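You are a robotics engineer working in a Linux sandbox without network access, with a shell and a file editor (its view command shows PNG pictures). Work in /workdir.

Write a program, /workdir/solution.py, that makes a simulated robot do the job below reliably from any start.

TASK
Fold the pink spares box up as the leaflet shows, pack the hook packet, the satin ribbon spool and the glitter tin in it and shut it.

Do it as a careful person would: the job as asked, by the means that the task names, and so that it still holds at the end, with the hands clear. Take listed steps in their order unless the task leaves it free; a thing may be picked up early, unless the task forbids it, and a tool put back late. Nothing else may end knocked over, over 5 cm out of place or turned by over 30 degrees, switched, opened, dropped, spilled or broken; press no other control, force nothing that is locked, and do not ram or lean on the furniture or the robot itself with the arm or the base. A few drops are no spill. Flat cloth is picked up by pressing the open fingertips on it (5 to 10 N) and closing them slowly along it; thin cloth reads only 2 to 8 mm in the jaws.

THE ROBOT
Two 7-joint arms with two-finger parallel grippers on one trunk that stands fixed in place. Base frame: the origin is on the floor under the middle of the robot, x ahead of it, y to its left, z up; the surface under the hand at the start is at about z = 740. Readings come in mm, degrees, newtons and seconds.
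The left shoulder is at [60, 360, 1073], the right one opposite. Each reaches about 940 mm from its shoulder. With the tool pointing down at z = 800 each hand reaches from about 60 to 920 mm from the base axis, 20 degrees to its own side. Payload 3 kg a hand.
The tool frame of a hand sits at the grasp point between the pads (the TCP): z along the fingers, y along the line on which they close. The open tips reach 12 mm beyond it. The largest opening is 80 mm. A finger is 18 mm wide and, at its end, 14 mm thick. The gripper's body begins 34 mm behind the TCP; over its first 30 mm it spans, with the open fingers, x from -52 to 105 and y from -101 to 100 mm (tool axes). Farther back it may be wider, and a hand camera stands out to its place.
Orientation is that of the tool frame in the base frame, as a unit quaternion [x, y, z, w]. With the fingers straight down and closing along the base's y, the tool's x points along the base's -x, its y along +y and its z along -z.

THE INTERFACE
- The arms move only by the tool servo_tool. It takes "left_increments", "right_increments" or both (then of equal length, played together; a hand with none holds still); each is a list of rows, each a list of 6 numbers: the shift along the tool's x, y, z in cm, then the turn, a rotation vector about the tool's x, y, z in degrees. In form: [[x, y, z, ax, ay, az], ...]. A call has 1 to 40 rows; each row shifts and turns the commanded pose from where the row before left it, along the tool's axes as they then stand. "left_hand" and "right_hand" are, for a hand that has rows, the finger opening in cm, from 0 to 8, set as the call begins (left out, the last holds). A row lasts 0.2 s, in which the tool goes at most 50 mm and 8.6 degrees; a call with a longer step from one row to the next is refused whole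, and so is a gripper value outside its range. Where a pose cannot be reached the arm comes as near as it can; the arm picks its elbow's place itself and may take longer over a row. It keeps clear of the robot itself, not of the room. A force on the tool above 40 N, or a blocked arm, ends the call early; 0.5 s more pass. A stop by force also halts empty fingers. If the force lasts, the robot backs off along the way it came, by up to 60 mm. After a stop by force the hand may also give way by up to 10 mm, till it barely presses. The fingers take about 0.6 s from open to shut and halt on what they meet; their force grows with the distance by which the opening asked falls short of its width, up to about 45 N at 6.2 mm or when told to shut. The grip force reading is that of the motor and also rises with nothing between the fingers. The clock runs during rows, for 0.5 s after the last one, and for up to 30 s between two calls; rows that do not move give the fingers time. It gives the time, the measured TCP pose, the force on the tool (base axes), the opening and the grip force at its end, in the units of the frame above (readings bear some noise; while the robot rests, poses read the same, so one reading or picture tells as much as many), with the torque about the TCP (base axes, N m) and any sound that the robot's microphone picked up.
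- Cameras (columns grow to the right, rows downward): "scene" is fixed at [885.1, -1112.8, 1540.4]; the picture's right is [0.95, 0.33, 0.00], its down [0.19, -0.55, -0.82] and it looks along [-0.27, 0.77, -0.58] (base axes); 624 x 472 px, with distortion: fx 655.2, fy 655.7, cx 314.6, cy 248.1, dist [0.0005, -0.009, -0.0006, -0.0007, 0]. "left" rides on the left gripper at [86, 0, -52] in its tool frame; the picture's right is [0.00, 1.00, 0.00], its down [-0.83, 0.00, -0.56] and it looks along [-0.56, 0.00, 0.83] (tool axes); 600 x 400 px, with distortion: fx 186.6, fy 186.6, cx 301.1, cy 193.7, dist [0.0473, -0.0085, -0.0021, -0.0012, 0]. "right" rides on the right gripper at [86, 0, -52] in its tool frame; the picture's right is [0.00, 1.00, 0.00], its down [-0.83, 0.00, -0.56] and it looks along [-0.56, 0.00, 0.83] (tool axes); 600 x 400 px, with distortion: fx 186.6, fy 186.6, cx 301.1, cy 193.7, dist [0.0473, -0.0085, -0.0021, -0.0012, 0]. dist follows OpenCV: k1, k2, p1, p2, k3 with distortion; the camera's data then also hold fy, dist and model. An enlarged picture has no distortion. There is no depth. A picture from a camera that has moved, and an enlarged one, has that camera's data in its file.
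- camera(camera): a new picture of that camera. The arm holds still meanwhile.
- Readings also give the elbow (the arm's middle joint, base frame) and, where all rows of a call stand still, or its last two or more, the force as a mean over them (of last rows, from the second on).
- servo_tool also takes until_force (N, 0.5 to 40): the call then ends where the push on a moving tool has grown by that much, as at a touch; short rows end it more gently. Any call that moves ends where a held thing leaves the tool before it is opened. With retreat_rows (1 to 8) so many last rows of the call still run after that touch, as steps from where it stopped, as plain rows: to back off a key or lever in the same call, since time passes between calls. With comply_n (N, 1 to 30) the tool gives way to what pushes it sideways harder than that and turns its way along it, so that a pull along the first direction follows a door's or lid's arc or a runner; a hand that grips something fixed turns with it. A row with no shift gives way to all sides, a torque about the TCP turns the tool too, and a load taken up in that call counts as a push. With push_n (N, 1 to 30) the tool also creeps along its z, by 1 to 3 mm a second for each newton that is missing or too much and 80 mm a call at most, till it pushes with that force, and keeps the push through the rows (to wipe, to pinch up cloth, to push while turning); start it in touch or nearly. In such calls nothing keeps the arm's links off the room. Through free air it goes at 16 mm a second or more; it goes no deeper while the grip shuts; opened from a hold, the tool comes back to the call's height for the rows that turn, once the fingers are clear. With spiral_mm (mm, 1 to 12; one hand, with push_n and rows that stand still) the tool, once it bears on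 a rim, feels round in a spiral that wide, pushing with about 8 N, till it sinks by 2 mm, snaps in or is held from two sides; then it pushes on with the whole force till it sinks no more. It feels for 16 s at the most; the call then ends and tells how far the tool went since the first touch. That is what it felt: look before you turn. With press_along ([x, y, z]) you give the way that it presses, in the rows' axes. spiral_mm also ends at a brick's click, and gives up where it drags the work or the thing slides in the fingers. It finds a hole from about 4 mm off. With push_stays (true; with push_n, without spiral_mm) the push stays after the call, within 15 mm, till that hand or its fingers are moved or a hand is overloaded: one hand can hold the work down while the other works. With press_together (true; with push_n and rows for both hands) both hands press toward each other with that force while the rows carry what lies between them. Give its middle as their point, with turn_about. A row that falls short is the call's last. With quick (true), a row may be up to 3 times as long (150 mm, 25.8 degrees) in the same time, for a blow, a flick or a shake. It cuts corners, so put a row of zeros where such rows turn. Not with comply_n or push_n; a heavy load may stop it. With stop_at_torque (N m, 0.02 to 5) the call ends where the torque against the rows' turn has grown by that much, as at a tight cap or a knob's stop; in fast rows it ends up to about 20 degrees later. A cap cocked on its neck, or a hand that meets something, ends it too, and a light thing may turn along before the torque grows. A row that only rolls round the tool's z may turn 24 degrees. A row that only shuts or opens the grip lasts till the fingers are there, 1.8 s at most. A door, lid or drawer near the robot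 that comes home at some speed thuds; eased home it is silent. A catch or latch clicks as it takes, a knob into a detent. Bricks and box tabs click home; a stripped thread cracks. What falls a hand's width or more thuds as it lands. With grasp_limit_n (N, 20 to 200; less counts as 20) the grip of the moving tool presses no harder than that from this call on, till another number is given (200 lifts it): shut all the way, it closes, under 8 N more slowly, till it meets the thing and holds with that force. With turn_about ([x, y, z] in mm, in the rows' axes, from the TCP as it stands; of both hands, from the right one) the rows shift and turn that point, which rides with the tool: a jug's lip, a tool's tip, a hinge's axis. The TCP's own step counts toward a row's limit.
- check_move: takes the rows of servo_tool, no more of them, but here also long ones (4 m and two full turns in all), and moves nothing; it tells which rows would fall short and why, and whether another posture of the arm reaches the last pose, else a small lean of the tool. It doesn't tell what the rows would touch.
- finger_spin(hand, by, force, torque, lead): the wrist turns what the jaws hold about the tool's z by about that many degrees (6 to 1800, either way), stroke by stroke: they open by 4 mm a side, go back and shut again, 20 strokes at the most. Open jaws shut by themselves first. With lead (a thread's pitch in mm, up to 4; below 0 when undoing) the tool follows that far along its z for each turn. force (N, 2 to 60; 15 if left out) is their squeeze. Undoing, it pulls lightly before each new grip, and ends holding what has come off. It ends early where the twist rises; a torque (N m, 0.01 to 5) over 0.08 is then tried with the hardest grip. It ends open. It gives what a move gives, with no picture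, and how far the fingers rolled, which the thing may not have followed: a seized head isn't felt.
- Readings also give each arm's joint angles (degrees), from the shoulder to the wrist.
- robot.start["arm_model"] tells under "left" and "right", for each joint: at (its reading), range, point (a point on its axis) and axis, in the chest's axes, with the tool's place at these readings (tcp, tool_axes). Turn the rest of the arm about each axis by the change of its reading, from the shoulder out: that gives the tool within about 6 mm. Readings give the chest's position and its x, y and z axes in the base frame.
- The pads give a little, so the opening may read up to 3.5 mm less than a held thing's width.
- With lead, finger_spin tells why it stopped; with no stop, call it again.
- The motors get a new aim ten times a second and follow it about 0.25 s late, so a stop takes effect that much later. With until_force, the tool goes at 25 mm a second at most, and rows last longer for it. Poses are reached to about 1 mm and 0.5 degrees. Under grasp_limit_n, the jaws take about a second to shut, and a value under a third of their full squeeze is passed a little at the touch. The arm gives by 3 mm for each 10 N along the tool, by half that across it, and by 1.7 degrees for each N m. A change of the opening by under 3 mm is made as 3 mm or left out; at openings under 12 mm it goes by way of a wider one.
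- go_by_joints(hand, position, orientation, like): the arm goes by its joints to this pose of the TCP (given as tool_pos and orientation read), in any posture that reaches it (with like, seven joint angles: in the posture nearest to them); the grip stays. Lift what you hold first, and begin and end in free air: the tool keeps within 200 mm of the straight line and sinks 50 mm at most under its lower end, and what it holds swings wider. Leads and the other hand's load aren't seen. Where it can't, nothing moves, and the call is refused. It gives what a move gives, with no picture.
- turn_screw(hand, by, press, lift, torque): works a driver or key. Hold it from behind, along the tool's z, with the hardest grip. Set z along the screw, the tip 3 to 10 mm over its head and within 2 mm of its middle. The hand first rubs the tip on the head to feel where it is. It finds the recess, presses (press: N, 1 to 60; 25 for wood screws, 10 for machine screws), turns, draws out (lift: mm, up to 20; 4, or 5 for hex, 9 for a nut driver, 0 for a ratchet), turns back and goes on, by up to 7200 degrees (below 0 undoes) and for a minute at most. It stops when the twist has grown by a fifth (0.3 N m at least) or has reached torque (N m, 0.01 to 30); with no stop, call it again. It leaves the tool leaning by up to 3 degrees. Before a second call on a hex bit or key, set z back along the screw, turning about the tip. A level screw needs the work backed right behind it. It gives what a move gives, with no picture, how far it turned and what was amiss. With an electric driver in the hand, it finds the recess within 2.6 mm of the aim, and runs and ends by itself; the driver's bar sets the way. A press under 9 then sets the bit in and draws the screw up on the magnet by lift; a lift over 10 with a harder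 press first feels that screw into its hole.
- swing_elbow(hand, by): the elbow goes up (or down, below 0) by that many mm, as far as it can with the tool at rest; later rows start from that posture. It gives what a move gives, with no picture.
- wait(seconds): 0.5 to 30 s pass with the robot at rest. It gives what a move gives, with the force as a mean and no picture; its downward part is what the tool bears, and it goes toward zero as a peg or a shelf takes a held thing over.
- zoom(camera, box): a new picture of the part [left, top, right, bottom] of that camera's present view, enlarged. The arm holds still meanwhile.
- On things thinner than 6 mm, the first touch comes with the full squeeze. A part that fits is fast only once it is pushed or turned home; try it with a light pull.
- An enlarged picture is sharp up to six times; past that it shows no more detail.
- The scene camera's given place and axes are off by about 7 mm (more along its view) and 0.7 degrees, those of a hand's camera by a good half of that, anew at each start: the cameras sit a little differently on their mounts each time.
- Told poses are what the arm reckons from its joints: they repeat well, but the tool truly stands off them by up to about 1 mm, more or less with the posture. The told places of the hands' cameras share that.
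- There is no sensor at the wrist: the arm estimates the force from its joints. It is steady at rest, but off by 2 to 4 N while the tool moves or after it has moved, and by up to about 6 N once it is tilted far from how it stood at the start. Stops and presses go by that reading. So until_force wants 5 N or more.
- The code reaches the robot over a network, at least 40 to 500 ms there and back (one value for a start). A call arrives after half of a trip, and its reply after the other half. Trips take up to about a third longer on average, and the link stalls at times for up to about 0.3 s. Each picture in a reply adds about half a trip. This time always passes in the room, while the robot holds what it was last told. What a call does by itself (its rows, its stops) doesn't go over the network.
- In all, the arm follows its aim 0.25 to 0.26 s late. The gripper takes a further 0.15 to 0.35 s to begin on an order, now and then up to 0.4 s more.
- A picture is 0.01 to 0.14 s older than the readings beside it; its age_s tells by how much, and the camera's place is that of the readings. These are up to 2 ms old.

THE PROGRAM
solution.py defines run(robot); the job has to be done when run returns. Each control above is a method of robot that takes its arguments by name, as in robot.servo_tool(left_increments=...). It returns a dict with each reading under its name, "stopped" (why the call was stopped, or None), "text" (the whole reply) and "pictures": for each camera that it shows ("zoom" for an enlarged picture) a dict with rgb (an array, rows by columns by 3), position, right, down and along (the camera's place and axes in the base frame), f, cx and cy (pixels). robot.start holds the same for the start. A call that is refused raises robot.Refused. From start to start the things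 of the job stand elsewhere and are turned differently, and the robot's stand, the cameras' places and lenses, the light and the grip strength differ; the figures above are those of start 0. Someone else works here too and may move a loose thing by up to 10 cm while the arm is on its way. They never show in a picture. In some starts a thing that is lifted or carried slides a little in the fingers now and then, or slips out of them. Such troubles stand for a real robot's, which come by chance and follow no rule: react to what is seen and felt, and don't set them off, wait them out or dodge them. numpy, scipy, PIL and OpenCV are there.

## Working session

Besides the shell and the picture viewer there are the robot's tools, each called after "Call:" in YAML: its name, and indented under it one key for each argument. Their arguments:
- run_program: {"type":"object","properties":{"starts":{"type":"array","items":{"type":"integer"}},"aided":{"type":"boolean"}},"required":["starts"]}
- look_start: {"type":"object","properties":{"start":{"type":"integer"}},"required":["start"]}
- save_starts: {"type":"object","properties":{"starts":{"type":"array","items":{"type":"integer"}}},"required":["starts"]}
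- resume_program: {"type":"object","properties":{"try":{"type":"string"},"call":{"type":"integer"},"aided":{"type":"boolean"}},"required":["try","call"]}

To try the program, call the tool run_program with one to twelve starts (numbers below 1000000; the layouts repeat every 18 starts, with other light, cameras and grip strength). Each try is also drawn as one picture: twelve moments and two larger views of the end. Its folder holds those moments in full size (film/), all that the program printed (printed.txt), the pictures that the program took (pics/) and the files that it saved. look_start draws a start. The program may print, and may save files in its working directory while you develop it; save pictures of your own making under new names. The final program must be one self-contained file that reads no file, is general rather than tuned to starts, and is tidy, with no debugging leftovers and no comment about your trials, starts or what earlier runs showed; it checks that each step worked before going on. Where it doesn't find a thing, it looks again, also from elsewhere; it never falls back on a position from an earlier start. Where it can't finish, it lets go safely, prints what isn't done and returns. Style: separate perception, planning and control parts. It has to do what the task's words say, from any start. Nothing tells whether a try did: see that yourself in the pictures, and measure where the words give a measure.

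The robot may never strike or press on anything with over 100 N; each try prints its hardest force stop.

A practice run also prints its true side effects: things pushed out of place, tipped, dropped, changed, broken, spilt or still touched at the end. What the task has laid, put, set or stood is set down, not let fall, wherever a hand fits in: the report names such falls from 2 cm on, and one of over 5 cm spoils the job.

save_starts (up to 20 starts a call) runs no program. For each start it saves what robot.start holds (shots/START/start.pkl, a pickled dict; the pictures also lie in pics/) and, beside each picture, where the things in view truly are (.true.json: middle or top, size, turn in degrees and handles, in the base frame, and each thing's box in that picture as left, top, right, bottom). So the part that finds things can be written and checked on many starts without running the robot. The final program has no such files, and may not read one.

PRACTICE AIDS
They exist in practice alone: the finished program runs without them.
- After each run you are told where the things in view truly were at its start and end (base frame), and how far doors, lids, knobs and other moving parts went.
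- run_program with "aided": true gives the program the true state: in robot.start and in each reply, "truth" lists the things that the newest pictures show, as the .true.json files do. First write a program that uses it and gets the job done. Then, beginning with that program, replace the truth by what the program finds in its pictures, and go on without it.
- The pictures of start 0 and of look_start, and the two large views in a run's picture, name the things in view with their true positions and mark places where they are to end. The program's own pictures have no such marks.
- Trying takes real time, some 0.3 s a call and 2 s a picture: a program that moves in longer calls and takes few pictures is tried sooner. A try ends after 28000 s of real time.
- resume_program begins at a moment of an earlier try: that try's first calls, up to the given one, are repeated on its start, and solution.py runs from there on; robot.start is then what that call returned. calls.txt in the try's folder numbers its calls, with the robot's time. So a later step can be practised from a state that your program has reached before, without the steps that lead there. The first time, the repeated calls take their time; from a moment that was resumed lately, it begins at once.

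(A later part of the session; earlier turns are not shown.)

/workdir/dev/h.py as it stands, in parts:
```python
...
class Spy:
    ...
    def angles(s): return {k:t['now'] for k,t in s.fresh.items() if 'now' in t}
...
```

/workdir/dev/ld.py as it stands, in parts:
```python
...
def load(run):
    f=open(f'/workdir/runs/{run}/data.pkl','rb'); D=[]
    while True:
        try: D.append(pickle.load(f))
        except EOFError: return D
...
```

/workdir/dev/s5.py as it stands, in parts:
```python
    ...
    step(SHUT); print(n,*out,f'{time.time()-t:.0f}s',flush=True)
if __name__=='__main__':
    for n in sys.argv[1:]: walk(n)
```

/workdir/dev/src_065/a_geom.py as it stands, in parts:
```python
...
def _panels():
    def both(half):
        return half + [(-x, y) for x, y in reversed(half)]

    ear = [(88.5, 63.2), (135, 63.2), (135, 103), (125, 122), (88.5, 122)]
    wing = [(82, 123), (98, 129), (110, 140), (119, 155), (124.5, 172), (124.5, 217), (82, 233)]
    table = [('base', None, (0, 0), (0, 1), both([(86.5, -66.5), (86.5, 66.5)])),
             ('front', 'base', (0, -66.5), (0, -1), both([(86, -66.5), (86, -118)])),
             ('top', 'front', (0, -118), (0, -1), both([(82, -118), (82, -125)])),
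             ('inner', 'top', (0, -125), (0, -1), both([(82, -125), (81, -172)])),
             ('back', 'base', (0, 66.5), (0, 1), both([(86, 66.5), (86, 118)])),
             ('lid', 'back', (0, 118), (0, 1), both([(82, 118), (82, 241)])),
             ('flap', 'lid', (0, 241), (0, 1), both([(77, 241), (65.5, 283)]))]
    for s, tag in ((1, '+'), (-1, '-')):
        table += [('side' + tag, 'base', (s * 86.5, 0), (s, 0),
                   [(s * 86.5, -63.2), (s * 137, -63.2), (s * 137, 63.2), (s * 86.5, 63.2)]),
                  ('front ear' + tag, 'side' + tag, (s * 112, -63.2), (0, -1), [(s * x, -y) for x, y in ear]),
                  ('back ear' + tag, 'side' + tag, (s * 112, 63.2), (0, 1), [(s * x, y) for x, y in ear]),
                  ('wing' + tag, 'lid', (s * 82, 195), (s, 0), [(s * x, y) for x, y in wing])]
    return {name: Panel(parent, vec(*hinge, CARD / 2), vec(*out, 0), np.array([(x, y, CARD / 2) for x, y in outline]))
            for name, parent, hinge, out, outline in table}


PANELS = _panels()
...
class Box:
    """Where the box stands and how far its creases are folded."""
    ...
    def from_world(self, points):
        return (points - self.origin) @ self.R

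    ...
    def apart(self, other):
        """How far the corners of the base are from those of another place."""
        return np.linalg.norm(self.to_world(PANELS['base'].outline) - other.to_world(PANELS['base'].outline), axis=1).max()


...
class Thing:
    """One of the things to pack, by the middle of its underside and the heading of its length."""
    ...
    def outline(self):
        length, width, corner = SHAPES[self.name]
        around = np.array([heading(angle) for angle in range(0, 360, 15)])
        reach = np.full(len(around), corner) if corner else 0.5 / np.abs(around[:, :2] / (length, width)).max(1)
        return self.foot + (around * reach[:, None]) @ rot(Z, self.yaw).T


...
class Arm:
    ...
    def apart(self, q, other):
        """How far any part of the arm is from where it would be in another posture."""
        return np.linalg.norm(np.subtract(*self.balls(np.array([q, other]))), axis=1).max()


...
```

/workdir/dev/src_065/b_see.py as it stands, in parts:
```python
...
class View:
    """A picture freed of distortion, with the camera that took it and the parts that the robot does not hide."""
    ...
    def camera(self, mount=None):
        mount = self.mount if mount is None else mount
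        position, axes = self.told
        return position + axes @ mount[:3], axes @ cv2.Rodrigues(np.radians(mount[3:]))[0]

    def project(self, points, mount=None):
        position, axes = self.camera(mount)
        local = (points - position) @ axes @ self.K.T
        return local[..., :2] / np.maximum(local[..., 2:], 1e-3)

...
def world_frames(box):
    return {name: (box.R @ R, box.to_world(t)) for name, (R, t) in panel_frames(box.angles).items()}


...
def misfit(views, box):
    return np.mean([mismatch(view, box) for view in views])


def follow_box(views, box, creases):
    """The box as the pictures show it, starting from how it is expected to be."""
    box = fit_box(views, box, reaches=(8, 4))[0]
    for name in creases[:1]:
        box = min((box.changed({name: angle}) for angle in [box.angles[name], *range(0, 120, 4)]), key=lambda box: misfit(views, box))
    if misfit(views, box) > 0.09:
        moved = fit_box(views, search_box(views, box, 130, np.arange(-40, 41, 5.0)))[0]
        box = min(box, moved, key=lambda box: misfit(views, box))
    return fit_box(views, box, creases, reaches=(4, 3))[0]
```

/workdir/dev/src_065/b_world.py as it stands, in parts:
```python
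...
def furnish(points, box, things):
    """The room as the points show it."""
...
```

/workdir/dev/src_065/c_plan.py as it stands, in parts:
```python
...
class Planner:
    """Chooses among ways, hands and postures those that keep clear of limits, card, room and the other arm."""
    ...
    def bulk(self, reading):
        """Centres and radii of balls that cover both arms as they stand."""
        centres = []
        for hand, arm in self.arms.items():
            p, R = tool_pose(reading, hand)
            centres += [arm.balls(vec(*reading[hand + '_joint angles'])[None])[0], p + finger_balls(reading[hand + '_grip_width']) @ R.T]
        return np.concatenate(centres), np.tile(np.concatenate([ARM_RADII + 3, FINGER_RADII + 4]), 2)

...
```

```bash
cd /workdir; for n in 1 2 15 ; do echo "== $n"; awk '/PICK hook/{p=1} p{print}' runs/065_start$n/log.txt | cut -c1-150 | head -42; done
```

```text
== 1
#438 907s PICK hook packet
#442 921s   spot hook False
#442 921s    None cost 3 None
#446 927s   spot hook True [820 256] [822 257 749]
#446 927s PICK hook packet
#448 936s   spot hook False
#448 936s    None cost 3 None
#450 940s   spot hook True [820 256] [822 257 749]
#450 940s PICK hook packet
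#452 949s   spot hook False
#452 949s    None cost 3 None
#454 953s   spot hook True [820 255] [822 257 749]
#454 953s PICK hook packet
#456 963s   spot hook False
#456 963s    None cost 2 None
#458 966s   spot hook True [820 256] [822 257 749]
#458 966s PICK hook packet
#460 976s   spot hook False
#460 976s    None cost 3 None
#462 980s   spot hook True [819 256] [822 257 749]
#462 980s PICK hook packet
#464 989s   spot hook False
#464 989s    None cost 3 None
#466 993s   spot hook True [820 255] [822 257 749]
#466 993s PICK hook packet
#468 1002s   spot hook False
#468 1002s    None cost 2 None
#470 1006s   spot hook True [820 256] [822 257 749]
#470 1006s PICK hook packet
#472 1016s   spot hook False
#472 1016s    None cost 3 None
#474 1020s   spot hook True [820 256] [822 257 749]
#474 1020s PICK hook packet
#476 1030s   spot hook False
#476 1030s    None cost 3 None
#478 1034s   spot hook True [820 256] [822 257 749]
#478 1034s PICK hook packet
#480 1044s   spot hook False
#480 1044s    None cost 3 None
#480 1044s UNFINISHED could not get the hook packet into the box
#481 1048s end real 1607
== 2
#418 807s PICK hook packet
#422 820s   spot hook True [798 -201] [796 -201 749]
#426 826s   ok r cost 0
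#426 826s    ('right', Grip(across=1, lean=0)) cost 2 36.7
#431 840s   see r moved 13 off 1.7 fit 0.04
#438 847s   in box hook [44 3] [43 1 12]
#438 847s PICK satin ribbon spool
#445 860s   spot sati True [618 55] [618 55 749]
#449 867s   ok l cost 0
#449 867s    ('left', Grip(across=0, lean=0)) cost 1 48.8
#458 884s   in box sati [-21 26] [-22 29 12]
#458 884s PICK glitter tin
#464 897s   spot glit True [906 -164] [904 -161 749]
#468 904s   ok r cost 8
#468 904s    ('right', Grip(across=0, lean=-28)) cost 7 39.4
#478 922s   in box glit [-26 -21] [-24 -21 12]
#478 922s SHUT THE LID
#489 941s   see r moved 5 off 11.9 fit 0.15
#491 946s SHUT THE LID
#493 951s   see l moved 12 off 1.0 fit 0.14
#500 961s   see r moved 4 off 14.3 fit 0.15
#502 966s SHUT THE LID
#504 968s   see l moved 13 off 5.7 fit 0.14
#511 981s   see r moved 9 off 19.0 fit 0.13
#513 986s SHUT THE LID
#515 992s   see l moved 14 off 5.3 fit 0.15
#522 1003s   see r moved 9 off 17.2 fit 0.16
#524 1007s SHUT THE LID
#526 1010s   see l moved 13 off 6.0 fit 0.15
#528 1012s   see l moved 4 off 4.5 fit 0.14
#533 1020s   see r moved 9 off 17.9 fit 0.16
#535 1024s SHUT THE LID
#537 1030s   see l moved 13 off 2.8 fit 0.05
#544 1039s   see r moved 9 off 17.9 fit 0.16
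#546 1043s UNFINISHED could not shut the lid
#547 1046s end real 1619
== 15
#458 967s PICK hook packet
#461 977s   spot hook True [796 -108] [794 -109 749]
#465 985s   ok r cost 0
#465 985s    ('right', Grip(across=0, lean=0)) cost 1 58.6
#469 991s   see r moved 12 off 2.2 fit 0.09
#476 999s   in box hook None [-12 34 12]
#480 1007s   in box hook [-11 34] [-12 34 12]
#480 1007s PICK satin ribbon spool
#483 1016s   spot sati True [626 27] [623 26 749]
#487 1024s   ok r cost 0
#487 1024s    ('right', Grip(across=0, lean=0)) cost 1 49.0
#495 1035s   in box sati None [-14 -18 12]
#499 1043s   in box sati None [-14 -18 12]
#499 1043s   spot sati False
#504 1052s   spot sati True [614 -215] [611 -211 752]
#504 1052s PICK satin ribbon spool
#510 1068s   spot sati False
#510 1068s    None cost 3 None
#514 1075s   spot sati True [614 -215] [611 -211 752]
#514 1075s PICK satin ribbon spool
#519 1088s   spot sati False
#519 1088s    None cost 3 None
#523 1095s   spot sati True [615 -216] [611 -211 752]
#523 1095s PICK satin ribbon spool
#528 1107s   spot sati True [615 -210] [611 -211 752]
#532 1115s   ok r cost 3
#532 1115s    ('right', Grip(across=0, lean=0)) cost 3 49.0
#539 1122s   in box sati None [-14 -17 12]
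#543 1130s   in box sati None [-14 -17 12]
#543 1130s   spot sati False
#547 1138s   spot sati True [614 -215] [610 -210 752]
#547 1138s PICK satin ribbon spool
#553 1152s   spot sati False
#553 1152s    None cost 3 None
#557 1160s   spot sati True [614 -215] [610 -210 752]
#557 1160s PICK satin ribbon spool
#562 1171s   spot sati False
#562 1171s    None cost 3 None
#566 1179s   spot sati True [614 -215] [610 -210 752]
#566 1179s PICK satin ribbon spool
#571 1192s   spot sati False
#571 1192s    None cost 3 None
```

```bash
cd /workdir; cat >> dev/ld.py <<'E'
class Run:
    def __init__(s,name):
        s.name=name; s.D=load(name); s.pl=Planner(s.D[0]['start']); s.V={d['n']:d for d in s.D if d['kind']=='view'}; s.tracks=[d for d in s.D if d['kind']=='track']
        s.mounts=s.tracks[0]['mounts']; s.states=[d for d in s.D if d['kind']=='state']
    def view(s,n):
        d=s.V[n]; v=View({**d['pic'],'rgb':cv2.imdecode(d['pic']['rgb'],1)},s.mounts[d['hand']].copy(),s.pl.bulk(d['reading'])); v.n=n; v.hand=d['hand']; return v
    def room(s):
        S=s.states[0]; return furnish(S['cloud'].astype(float),Box(*S['flat'][0]),{k:Thing(k,*v) for k,v in S['flat'][1].items()})
def wire(v,b,im=None,col=(0,255,0)):
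    im=v.rgb.clip(0,255).astype(np.uint8).copy() if im is None else im; pos,ax=v.camera()
    for n,(R,t) in world_frames(b).items():
        P=PANELS[n].outline@R.T+t
        for a,c in zip(P,np.roll(P,-1,0)):
            if min((a-pos)@ax[:,2],(c-pos)@ax[:,2])>8: cv2.line(im,*[tuple(np.round(v.project(p)*16).astype(int).tolist()) for p in(a,c)],col,1,cv2.LINE_AA,4)
    return im
def sheet(ims,cols,scale=1,labels=None,path='/workdir/dev/m.png'):
    ims=[cv2.resize(np.ascontiguousarray((i if i.ndim==3 else np.dstack([i*255]*3)).clip(0,255).astype(np.uint8)),None,fx=scale,fy=scale,interpolation=cv2.INTER_AREA) for i in ims]
    for i,l in zip(ims,labels or []): cv2.putText(i,str(l),(4,14),0,.45,(255,255,0),1,cv2.LINE_AA)
    ims+=[ims[0]*0]*(-len(ims)%cols); cv2.imwrite(path,np.vstack([np.hstack(ims[i:i+cols]) for i in range(0,len(ims),cols)])[...,::-1])
E
export OMP_NUM_THREADS=1; python3 - <<'E'
exec(open('/workdir/dev/ld.py').read())
ims=[];L=[]
for r,ns in(('065_start1',(442,446)),('065_start2',(489,493)),('065_start15',(495,499))):
    R=Run(r)
    for n in ns: v=R.view(n); ims.append(v.rgb); L.append(f'{r} {n} {v.hand}')
sheet(ims,2,1,L)
E
```

```text
(no output)
```

View /workdir/dev/m.png

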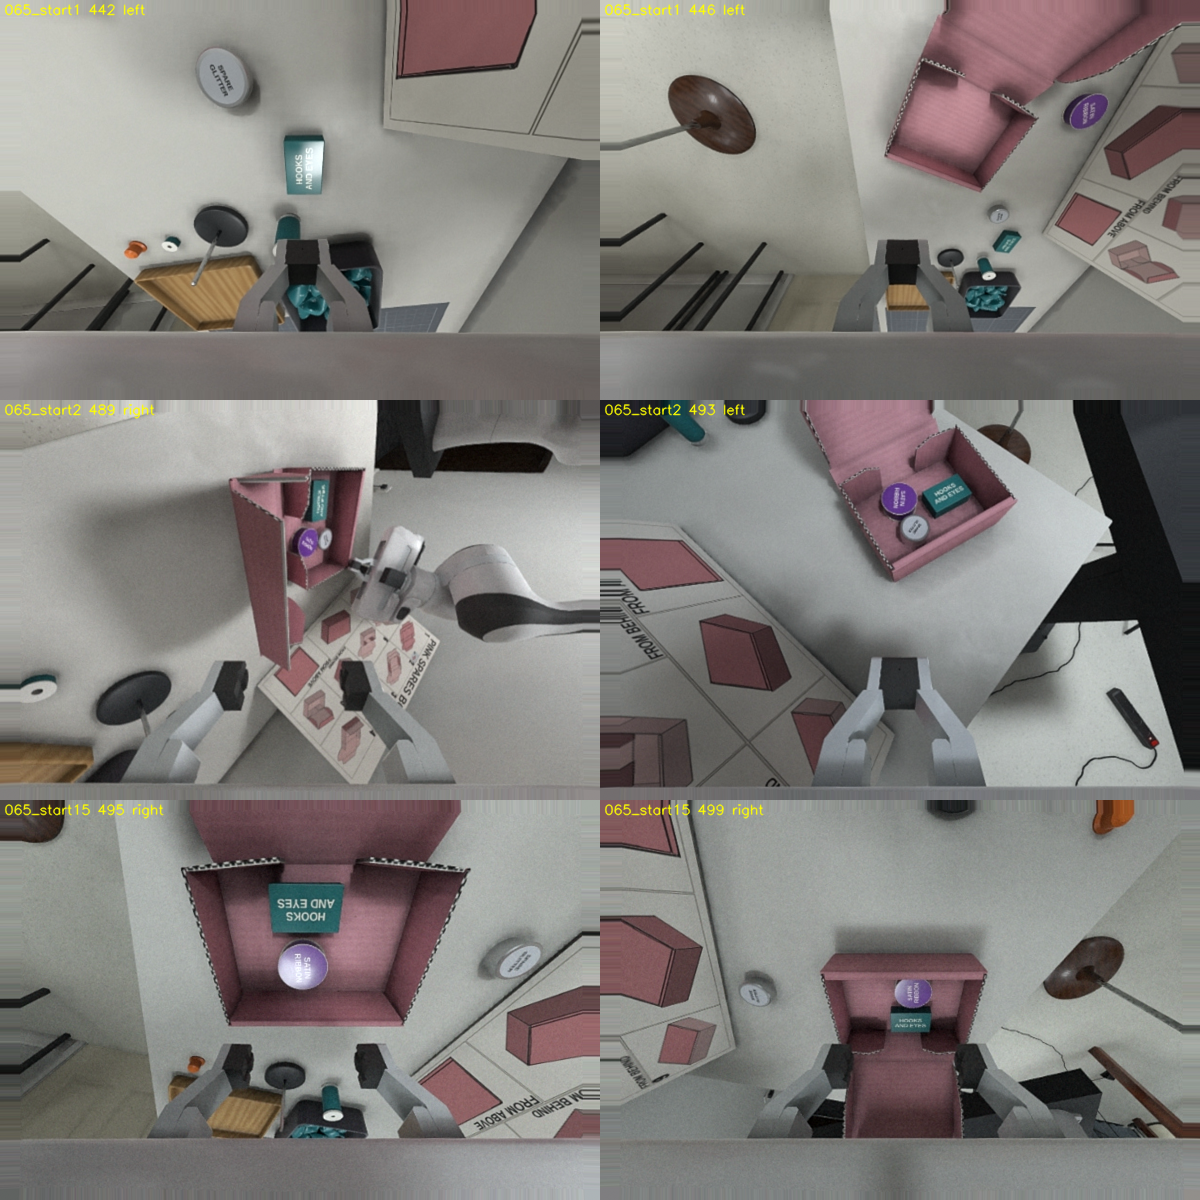

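```bash
cd /workdir
cat > dev/ev.py <<'E'
"""offline benchmark of follow_box: python3 dev/ev.py RUN.. (chains own crease estimates)"""
exec(open('/workdir/dev/ld.py').read())
def short(n): return n.replace('front ear','fe').replace('back ear','be').replace('side','s').replace('wing','w')
def bench(name):
    R=Run(name); own={}; out=[]; t0=time.time(); before={}
    for T in R.tracks:
        if T['true'] is None: continue
        exp=Box(*T['expected']); cr=T['creases']; tb=Box(*T['true'])
        exp=Box(*exp.origin[:2],exp.yaw,{**own,**{k:exp.angles[k] for k in cr}})
        views=[R.view(n) for n in T['views']]
        est=call(R,views,exp,cr,own); own=dict(est.angles)
        err={k:est.angles.get(k,0)-a for k,a in T['seen'].items()}
        out.append(dict(run=name,n=T['views'],cr=cr,off=est.apart(tb),d=tb.from_world(est.origin)[:2],dyaw=(est.yaw-tb.yaw+180)%360-180,err=err,true=T['seen'],exp=exp.apart(tb),est=(*est.origin[:2],est.yaw,dict(est.angles)),tb=T['true'],fit=misfit(views,est)))
    pickle.dump(out,open(f'/tmp/ev_{name}.pkl','wb')); return out,time.time()-t0
def call(R,views,exp,cr,own): return follow_box(views,exp,cr)
exec(os.environ.get('PATCH',''))
def report(name,out,t,lim=4.0,alim=7):
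    off=np.array([o['off'] for o in out]); print(name,len(out),f'off med {np.median(off):.1f} 90% {np.percentile(off,90):.1f} max {off.max():.1f} fit {np.median([o["fit"] for o in out]):.3f}/{max(o["fit"] for o in out):.3f} {t:.0f}s',end=' | '); last=set()
    for o in out:
        bad={k for k,e in o['err'].items() if abs(e)>alim and k not in('top','inner')}
        if 'top' in o['err'] and 'inner' in o['err'] and abs(o['err']['top']+o['err']['inner'])>alim+3: bad.add('inner')
        new=bad-last; last=(last-set(o['err']))|bad
        if o['off']>lim or new: print(f"#{o['n'][-1]}"+(f" {o['off']:.0f}mm" if o['off']>lim else ''),*[f"{short(k)}{o['true'][k]+o['err'][k]:.0f}/{o['true'][k]:.0f}" for k in new],end='; ')
    print(flush=True)
if __name__=='__main__':
    for name in sys.argv[1:]: report(name,*bench(name))
E
cat > dev/ev.sh <<'E'
export OMP_NUM_THREADS=1 OPENBLAS_NUM_THREADS=1; cd /workdir
R=${@:-065_start1 065_start2 065_start4 065_start7 065_start11 065_start15 065_start16 065_start17}
echo $R | xargs -n1 -P2 python3 dev/ev.py | cut -c1-${W:-420}
E
sh dev/ev.sh
```

```text
065_start1 53 off med 2.8 90% 4.6 max 13.0 fit 0.033/0.121 9s | #94 4mm; #140 fe+-1/85; #163 fe--1/85; #179 4mm; #188 front37/24; #190 5mm; #235 be+1/83; #243 4mm; #249 6mm; #258 be-2/84; #266 5mm; #295 5mm; #312 4mm; #333 5mm; #359 4mm; #402 5mm; #434 13mm; 
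065_start2 75 off med 2.0 90% 6.2 max 24.8 fit 0.030/0.188 13s | #140 s+93/84; #191 6mm; #369 be+91/84; #404 4mm; #408 5mm; #414 14mm; #433 5mm; #489 16mm; #500 19mm; #504 6mm; #511 24mm; #515 6mm; #522 24mm; #526 6mm; #528 5mm; #533 25mm; #544 24mm; 
065_start4 79 off med 1.9 90% 8.3 max 103.9 fit 0.035/0.162 14s | #136 4mm; #148 7mm; #157 fe-99/85; #195 6mm; #263 be-20/84; #403 5mm; #412 6mm; #425 7mm; #431 14mm; #443 104mm; #498 16mm; #521 20mm; #529 5mm; #536 19mm; #556 22mm; #569 20mm; #582 20mm; 
065_start7 82 off med 2.7 90% 5.8 max 33.1 fit 0.034/0.164 14s | #118 s+96/88; #129 12mm; #162 fe--1/85; #175 4mm; #288 4mm; #311 5mm; #346 4mm; #355 5mm; #365 6mm; #374 5mm; #432 4mm; #476 4mm; #482 w-51/90; #492 4mm; #507 w+117/91; #530 7mm; #545 6mm; #551 13mm; #569 6mm; #571 10mm; #576 10mm; #605 5mm; #652 11mm; #663 33mm; 
065_start11 83 off med 4.0 90% 11.4 max 24.7 fit 0.045/0.214 14s | #90 s-96/88; #119 5mm; #143 9mm; #152 fe-63/84; #186 4mm; #190 5mm; #212 5mm; #246 5mm; #340 flap50/58; #351 5mm; #357 5mm; #363 w-50/90; #385 7mm w+117/92; #391 4mm; #406 11mm; #414 4mm; #419 24mm; #425 12mm; #439 11mm; #441 6mm; #446 8mm; #455 6mm; #460 5mm; #474 4mm; #479 4mm; #483 6mm; #489 17mm; #496 7mm; #500 6mm; #505 16mm; #511 6mm; #515 6mm; 
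065_start15 65 off med 2.0 90% 4.0 max 14.6 fit 0.029/0.155 11s | #90 4mm; #116 s+100/88; #142 6mm; #151 fe-95/85; #164 8mm; #254 be-42/84; #371 w-49/71; #378 5mm; #407 4mm; #413 w+51/91; #448 6mm; #454 15mm; 
065_start16 56 off med 2.0 90% 3.6 max 12.7 fit 0.024/0.156 10s | #138 8mm; #147 fe-68/85; #159 4mm; #391 6mm; #410 13mm; 
065_start17 75 off med 2.3 90% 3.8 max 18.1 fit 0.031/0.155 14s | #111 fe+-29/-0 be+-29/0; #153 7mm; #162 fe-100/85; #197 front32/24; #245 be+112/83; #415 5mm; #421 13mm; #560 18mm; #574 18mm; #588 10mm; 
```

```bash
cd /workdir; wc -l src/*.py dev/*.py | tail -40; cat src/a_geom.py
```

```text
    12 dev/pl.py
    12 dev/r2.py
    29 dev/rect.py
    28 dev/s1.py
    10 dev/s2.py
    12 dev/s3.py
    11 dev/s4.py
    26 dev/s5.py
    13 dev/s6.py
    22 dev/slots.py
     6 dev/state.py
    46 dev/steps.py
     8 dev/study.py
     9 dev/t1.py
    20 dev/t2.py
    29 dev/t3.py
    16 dev/tab.py
     8 dev/why.py
    12 dev/x1.py
    31 dev/x10.py
     4 dev/x11.py
    17 dev/x12.py
     0 dev/x12f.py
    17 dev/x13.py
    17 dev/x14.py
    13 dev/x15.py
    16 dev/x16.py
    14 dev/x2.py
    30 dev/x3.py
    35 dev/x4.py
    14 dev/x5.py
    10 dev/x6.py
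    35 dev/x63.py
    22 dev/x64.py
    14 dev/x7.py
    18 dev/x8.py
    26 dev/x9.py
    19 dev/x_post.py
    19 dev/x_prise.py
  6793 total
"""Folds the pink mailer box, packs three things in it and shuts it (units: mm, degrees, N)."""
import itertools
from collections import namedtuple
from functools import partial

import cv2
import numpy as np
from scipy import ndimage
from scipy.spatial import ConvexHull, cKDTree
from scipy.spatial.transform import Rotation

# ======================================================================== geometry

X, Y, Z = np.eye(3)
HANDS = ('left', 'right')
TABLE_Z = 740.0
TIP = 12.2        # fingertips beyond the TCP
FINGER = 14.0     # thickness of a fingertip
HALF_PAD = 9.0    # half the width of a fingertip


def vec(*v):
    return np.array(v, float)


def unit(v):
    return np.asarray(v, float) / np.linalg.norm(v)


def rot(axis, degrees):
    return Rotation.from_rotvec(unit(axis) * np.radians(degrees)).as_matrix()


def heading(degrees):
    return rot(Z, degrees) @ X


def pointing_down(closing):
    """Tool orientation with the fingers straight down and closing along a level direction."""
    return np.column_stack([np.cross(closing, -Z), closing, -Z])


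def leaned(R, toward, degrees):
    """The orientation R with the wrist tipped toward a level direction."""
    return rot(np.cross(Z, toward), degrees) @ R


def other(hand):
    return 'right' if hand == 'left' else 'left'


def tool_pose(reading, hand):
    return vec(*reading[hand + '_tool_pos']), Rotation.from_quat(reading[hand + '_orientation']).as_matrix()


def between(a, b, step, turn):
    """Poses from a (left out) to b, no more than step and turn apart."""
    rv = Rotation.from_matrix(a[1].T @ b[1]).as_rotvec()
    n = max(1, int(np.ceil(max(np.linalg.norm(b[0] - a[0]) / step, np.degrees(np.linalg.norm(rv)) / turn) - 1e-6)))
    return [(a[0] + (b[0] - a[0]) * k / n, a[1] @ Rotation.from_rotvec(rv * k / n).as_matrix())
            for k in range(1, n + 1)]


class Unfinished(Exception):
    """The job cannot go on."""


# ======================================================================== the box
# Box frame: origin on the table under the middle of the base, y toward the lid.

CARD = 3.0
Panel = namedtuple('Panel', 'parent hinge out outline')


def _panels():
    def both(half):
        return half + [(-x, y) for x, y in reversed(half)]

    ear = [(88.5, 63.2), (135, 63.2), (135, 103), (125, 122), (88.5, 122)]
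    wing = [(82, 123), (98, 129), (110, 140), (119, 155), (124.5, 172), (124.5, 217), (82, 233)]
    table = [('base', None, (0, 0), (0, 1), both([(86.5, -66.5), (86.5, 66.5)])),
             ('front', 'base', (0, -66.5), (0, -1), both([(86, -66.5), (86, -118)])),
             ('top', 'front', (0, -118), (0, -1), both([(82, -118), (82, -125)])),
             ('inner', 'top', (0, -125), (0, -1), both([(82, -125), (81, -172)])),
             ('back', 'base', (0, 66.5), (0, 1), both([(86, 66.5), (86, 118)])),
             ('lid', 'back', (0, 118), (0, 1), both([(82, 118), (82, 241)])),
             ('flap', 'lid', (0, 241), (0, 1), both([(77, 241), (65.5, 283)]))]
    for s, tag in ((1, '+'), (-1, '-')):
        table += [('side' + tag, 'base', (s * 86.5, 0), (s, 0),
                   [(s * 86.5, -63.2), (s * 137, -63.2), (s * 137, 63.2), (s * 86.5, 63.2)]),
                  ('front ear' + tag, 'side' + tag, (s * 112, -63.2), (0, -1), [(s * x, -y) for x, y in ear]),
                  ('back ear' + tag, 'side' + tag, (s * 112, 63.2), (0, 1), [(s * x, y) for x, y in ear]),
                  ('wing' + tag, 'lid', (s * 82, 195), (s, 0), [(s * x, y) for x, y in wing])]
    return {name: Panel(parent, vec(*hinge, CARD / 2), vec(*out, 0), np.array([(x, y, CARD / 2) for x, y in outline]))
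            for name, parent, hinge, out, outline in table}


PANELS = _panels()
BORDERS = {name: ConvexHull(panel.outline[:, :2]).equations for name, panel in PANELS.items()}


def _edge_samples(outline, step=4.0):
    """Points along a panel's outline, and points a little way outside them."""
    points, beyond = [], []
    for a, b in zip(outline, np.roll(outline, -1, 0)):
        out = unit(np.cross(b - a, Z))
        out *= np.sign(out @ (a - outline.mean(0)))
        count = int(np.linalg.norm(b - a) / step)
        for share in (np.arange(count)[1:] / count if count > 2 else []):
            points.append(a + share * (b - a))
            beyond.append(out)
    return np.array(points), np.array(beyond)


EDGE_SAMPLES = {name: _edge_samples(panel.outline) for name, panel in PANELS.items()}


def panel_frames(angles):
    """For each panel the motion (R, t) that takes it from the flat blank to where these crease angles put it."""
    frames = {'base': (np.eye(3), np.zeros(3))}
    for name, panel in PANELS.items():
        if panel.parent:
            R, t = frames[panel.parent]
            axis = np.cross(panel.out, Z)
            fold = cv2.Rodrigues(axis * np.radians(angles.get(name, 0.0)))[0]
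            frames[name] = (R @ fold, t + R @ (panel.hinge - fold @ panel.hinge))
    return frames


def distance_to_card(points, angles):
    """Distance from points in the box frame to the nearest panel."""
    nearest = np.full(points.shape[:-1], np.inf)
    for name, (R, t) in panel_frames(angles).items():
        flat = (points - t) @ R
        beyond = (np.tensordot(BORDERS[name][:, :2], flat[..., :2], (1, -1)).T + BORDERS[name][:, 2]).T.max(0).clip(0)
        nearest = np.minimum(nearest, np.hypot(beyond, flat[..., 2] - CARD / 2) - CARD / 2)
    return nearest


class Box:
    """Where the box stands and how far its creases are folded."""

    def __init__(self, x, y, yaw, angles=None, z=TABLE_Z):
        self.origin, self.yaw, self.angles = vec(x, y, z), yaw, dict(angles or {})
        self.R = rot(Z, yaw)

    def to_world(self, points):
        return points @ self.R.T + self.origin

    def from_world(self, points):
        return (points - self.origin) @ self.R

    def place(self, pose):
        return self.to_world(pose[0]), self.R @ pose[1]

    def changed(self, angles=(), shift=np.zeros(3), turn=0.0):
        """The box with other crease angles, or after a shift (in its own frame) and a turn."""
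        x, y, z = self.to_world(shift)
        return Box(x, y, self.yaw + turn, {**self.angles, **dict(angles)}, z)

    def apart(self, other):
        """How far the corners of the base are from those of another place."""
        return np.linalg.norm(self.to_world(PANELS['base'].outline) - other.to_world(PANELS['base'].outline), axis=1).max()


# ======================================================================== the things and the room

PACKET, SPOOL, TIN = 'hook packet', 'satin ribbon spool', 'glitter tin'
SHAPES = {PACKET: (60, 38, 0), SPOOL: (50, 50, 25), TIN: (41, 41, 20.5)}        # length, width, corner radius
THING_HEIGHT = 18.0
LEAFLET = (420, 297)


class Thing:
    """One of the things to pack, by the middle of its underside and the heading of its length."""

    def __init__(self, name, foot, yaw=0.0):
        self.name, self.foot, self.yaw = name, foot, yaw

    def beyond_outline(self, points):
        length, width, corner = SHAPES[self.name]
        excess = np.abs((points[..., :2] - self.foot[:2]) @ rot(Z, self.yaw)[:2, :2]) - vec(length, width) / 2 + corner
        return np.linalg.norm(np.maximum(excess, 0), axis=-1) + np.minimum(excess.max(-1), 0) - corner

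    def distance(self, points):
        side, above = self.beyond_outline(points), points[..., 2] - self.foot[2] - THING_HEIGHT
        return np.hypot(np.maximum(side, 0), np.maximum(above, 0)) + np.minimum(np.maximum(side, above), 0)

    def near(self, other):
        return np.abs(other.beyond_outline(self.outline())).max() < 9

    def outline(self):
        length, width, corner = SHAPES[self.name]
        around = np.array([heading(angle) for angle in range(0, 360, 15)])
        reach = np.full(len(around), corner) if corner else 0.5 / np.abs(around[:, :2] / (length, width)).max(1)
        return self.foot + (around * reach[:, None]) @ rot(Z, self.yaw).T


class Block:
    """A cuboid in the room that the arms have to keep off."""

    def __init__(self, centre, axes, size):
        self.centre, self.axes, self.half = centre, axes, vec(*size) / 2

    def distance(self, points):
        excess = np.abs((points - self.centre) @ self.axes) - self.half
        return np.linalg.norm(np.maximum(excess, 0), axis=-1) + np.minimum(excess.max(-1), 0)


class Clutter:
    """Whatever else stands on the table, as a field of distances to points on it."""

    CORNER, CELL, CELLS = vec(150, -750, TABLE_Z), 5.0, np.array([210, 300, 36])

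    def __init__(self, points):
        points = points + np.clip(2 * (points[:, 2:] - TABLE_Z - 60), 0, 25) * Z        # the tips of thin things hardly show
        cells = np.round((points - self.CORNER) / self.CELL).astype(int)
        solid = np.zeros(self.CELLS, bool)
        solid[tuple(cells[((cells >= 0) & (cells < self.CELLS)).all(1)].T)] = True
        solid[-1, 0, 0] = True
        solid = np.logical_or.accumulate(solid[..., ::-1], 2)[..., ::-1]
        self.field = (ndimage.distance_transform_edt(~solid) * self.CELL).astype(np.float32)

    def distance(self, points):
        cells = np.round((points - self.CORNER) / self.CELL).astype(int)
        inside = np.clip(cells, 0, self.CELLS - 1)
        return self.field[tuple(np.moveaxis(inside, -1, 0))] + self.CELL * np.abs(cells - inside).max(-1)


class Room:
    """The obstacles, the things to pack and the top of the table."""

    def __init__(self, fixtures, table_corners):
        self.fixtures, self.things = fixtures, {}
        self.borders = ConvexHull(table_corners).equations

    def distance(self, points, but=None):
        things = [thing for name, thing in self.things.items() if name != but]
        return np.min([obstacle.distance(points) for obstacle in self.fixtures + things], 0)

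    def on_table(self, points):
        """How far points are inside the table's edge."""
        return -(points[..., :2] @ self.borders[:, :2].T + self.borders[:, 2]).max(-1)


# ======================================================================== the arms

def _hand_balls():
    """Balls (x, y, z, radius in the tool frame) that fill the hand and the link that carries it."""
    balls = [(0, y, 66, 20) for y in range(-81, 82, 18)] + [(0, y, 100, 27) for y in range(-75, 76, 25)]
    balls += [(-39, y, h, 14) for y in (-22, 0, 22) for h in (70, 86)]
    balls += [(96, 0, 77, 19), (70, 0, 90, 8), (48, 0, 100, 8), (0, -62, 163, 28), (0, 80, 140, 20)]
    balls += [(0, 0, h, 46) for h in (160, 195, 230, 265)]
    return np.array([(x, y, TIP - h, r) for x, y, h, r in balls], float)


HAND_BALLS = _hand_balls()
HAND_RADII = HAND_BALLS[:, 3]
FINGER_RADII = vec(11, 13, 11, 13, 9, 9)
FOREARM_BALLS = np.array([(0, -25, 52), (0, 20, 55), (0, 72, 53), (-55, 62, 52), (-115, 48, 54), (-175, 32, 58),
                          (-60, 0, 50), (-240, 5, 60), (-300, 0, 58)], float)     # along it, inward, radius
ARM_RADII = np.concatenate([HAND_RADII, FOREARM_BALLS[:, 2], [72, 68, 68, 68]])
IS_LINK = ARM_RADII > 40
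KEEP_APART = (ARM_RADII[:, None] + ARM_RADII + 13 * (IS_LINK[:, None] | IS_LINK)).astype(np.float32)     # the robot insists on a gap at its links


def finger_balls(opening):
    """Centres (tool frame) of the balls of FINGER_RADII: four for the shanks of the fingers, then two for their tips."""
    side, out, height = vec(1, 1, -1, -1, 1, -1), vec(8, 15, 8, 15, 7, 7), vec(21, 35, 21, 35, 9, 9)
    across = side * (np.asarray(opening)[..., None] / 2 + out)
    return across[..., None] * Y + (TIP - height)[:, None] * Z


class Arm:
    """Kinematics and bulk of one arm. The methods work on stacks of postures."""

    def __init__(self, start, hand):
        model = start['arm_model'][hand]
        chest, at = np.array(start['chest axes'], float).T, np.array(start['chest position'], float)
        self.zero = np.array(model['at'], float)
        self.low, self.high = np.array(model['range'], float).T
        self.axes = np.array([unit(chest @ a) for a in model['axis']])
        self.points = np.array(model['point'], float) @ chest.T + at
        self.tcp, self.tool = chest @ model['tcp'] + at, chest @ np.array(model['tool_axes'], float).T
        self.cross = np.array([np.cross(np.eye(3), a) for a in self.axes])
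        self.shoulder = self.points[0]
        self.inward = -np.sign(self.shoulder[1])

    def forward(self, q):
        """TCP, tool axes, and a point and the axis of each joint."""
        turn = np.radians(q - self.zero)[:, :, None, None]
        turns = np.eye(3) + np.sin(turn) * self.cross + (1 - np.cos(turn)) * (self.cross @ self.cross)
        R, t = np.tile(np.eye(3), (len(q), 1, 1)), np.zeros((len(q), 3))
        points, axes = [], []
        for i in range(7):
            points.append(R @ self.points[i] + t)
            axes.append(R @ self.axes[i])
            R = R @ turns[:, i]
            t = points[-1] - R @ self.points[i]
        return R @ self.tcp + t, R @ self.tool, np.stack(points, 1), np.stack(axes, 1)

    def inverse(self, p, R, q, steps, swivel=None):
        """Postures near q that reach the poses, and by how much they miss them."""
        for step in range(steps):
            tcp, tool, points, axes = self.forward(q)
            error = np.concatenate([(p - tcp) / 300, Rotation.from_matrix(R @ tool.transpose(0, 2, 1)).as_rotvec()], 1)
            Jt = np.concatenate([np.cross(axes, tcp[:, None] - points) / 300, axes], 2)
            J = Jt.transpose(0, 2, 1)
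            dq = np.zeros(q.shape + (1,))
            if swivel is not None and step < steps - 4:
                dq[:, 2, 0] = 0.6 * np.radians(swivel - q[:, 2])
            dq = (dq + Jt @ np.linalg.solve(J @ Jt + 1e-3 * np.eye(6), error[..., None] - J @ dq))[..., 0]
            dq *= np.minimum(1, 0.5 / (np.abs(dq).max(1, keepdims=True) + 1e-9))
            q = np.clip(q + np.degrees(dq), self.low, self.high)
        return q, 300 * np.linalg.norm(error, axis=1)

    def postures(self, p, R, swivel):
        """Elbow-up postures for the poses, with the last joint as near to the middle of its range as can be."""
        q = np.tile(vec(0, 20, 0, 120, 0, 45, 0), (len(p), 1))
        q[:, 0] = self.axes[0, 2] * np.degrees(np.arctan2(p[:, 1] - self.shoulder[1], p[:, 0] - self.shoulder[0]))
        _, tool, _, axes = self.forward(q)
        roll = np.degrees(np.arctan2((R[:, :, 0] * tool[:, :, 1]).sum(1), (R[:, :, 0] * tool[:, :, 0]).sum(1)))
        roll *= (axes[:, 6] * tool[:, :, 2]).sum(1)
        middle = (self.low[6] + self.high[6]) / 2
        q[:, 6] = np.clip((roll - middle + 180) % 360 - 180 + middle, self.low[6], self.high[6])
        return self.inverse(p, R, q, 22, swivel)

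    def track(self, p, R, q):
        """The postures in which the servo would follow rows of poses from postures q, and by how much it would miss each."""
        path, misses = [q], [np.zeros(len(q))]
        for i in range(1, p.shape[1]):
            shift, turn = np.abs(p[:, i] - p[:, i - 1]).max(), np.abs(R[:, i] - R[:, i - 1]).max()
            q, miss = self.inverse(p[:, i], R[:, i], q, 5 if shift > 25 or turn > 0.1 else 3) if shift + turn > 1e-6 else (q, misses[-1])
            path.append(q)
            misses.append(miss)
        return np.stack(path, 1), np.stack(misses, 1)

    def spread(self, stops, count=None):
        """Postures along straight lines from stop to stop, closer together toward both ends."""
        stops = np.array(stops)
        steps = np.maximum(np.abs(np.diff(stops, axis=0)).max(1) / 12, np.linalg.norm(np.diff(self.forward(stops)[0], axis=0), axis=1) / 40)
        marks = np.append(0, np.cumsum(steps + 1e-6))
        share = np.linspace(0, 1, count or int(marks[-1]) + 3)
        share = share / 2 + (1 - np.cos(np.pi * share)) / 4
        return np.column_stack([np.interp(share * marks[-1], marks, joint) for joint in stops.T])

    def margin(self, q):
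        """Degrees left to the nearest joint limit or to a stretched elbow."""
        return np.minimum(np.minimum(q - self.low, self.high - q).min(-1), q[..., 3] - 32)

    def balls(self, q):
        """Centres of the balls of ARM_RADII."""
        tcp, tool, points, axes = self.forward(q)
        elbow, wrist = points[:, 3], points[:, 4]
        along = axes[:, 4] * np.sign(((wrist - elbow) * axes[:, 4]).sum(1))[:, None]
        links = [wrist + a * along + self.inward * b * axes[:, 5] for a, b, _ in FOREARM_BALLS]
        links += [elbow] + [self.shoulder + k * (points[:, 2] - self.shoulder) for k in (0.2, 0.5, 0.8)]
        hand = tcp[:, None] + HAND_BALLS[:, :3] @ tool.transpose(0, 2, 1)
        return np.concatenate([hand, np.stack(links, 1)], 1)

    def apart(self, q, other):
        """How far any part of the arm is from where it would be in another posture."""
        return np.linalg.norm(np.subtract(*self.balls(np.array([q, other]))), axis=1).max()


def gap_between(sweep, stands):
    """Least room to spare between the sweep of one arm and each of the stands of the other (stacks of ball centres)."""
    centres, others = ((balls - sweep[0, 0]).reshape(-1, 3).astype(np.float32) for balls in (sweep, stands))
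    squares = (centres ** 2).sum(1)[:, None] - 2 * centres @ others.T
    nearest = squares.reshape(sweep.shape[:2] + stands.shape[:2]).min(0) + (others ** 2).sum(1).reshape(stands.shape[:2])
    return (np.sqrt(np.abs(nearest)) - KEEP_APART[:, None]).min((0, 2))
```

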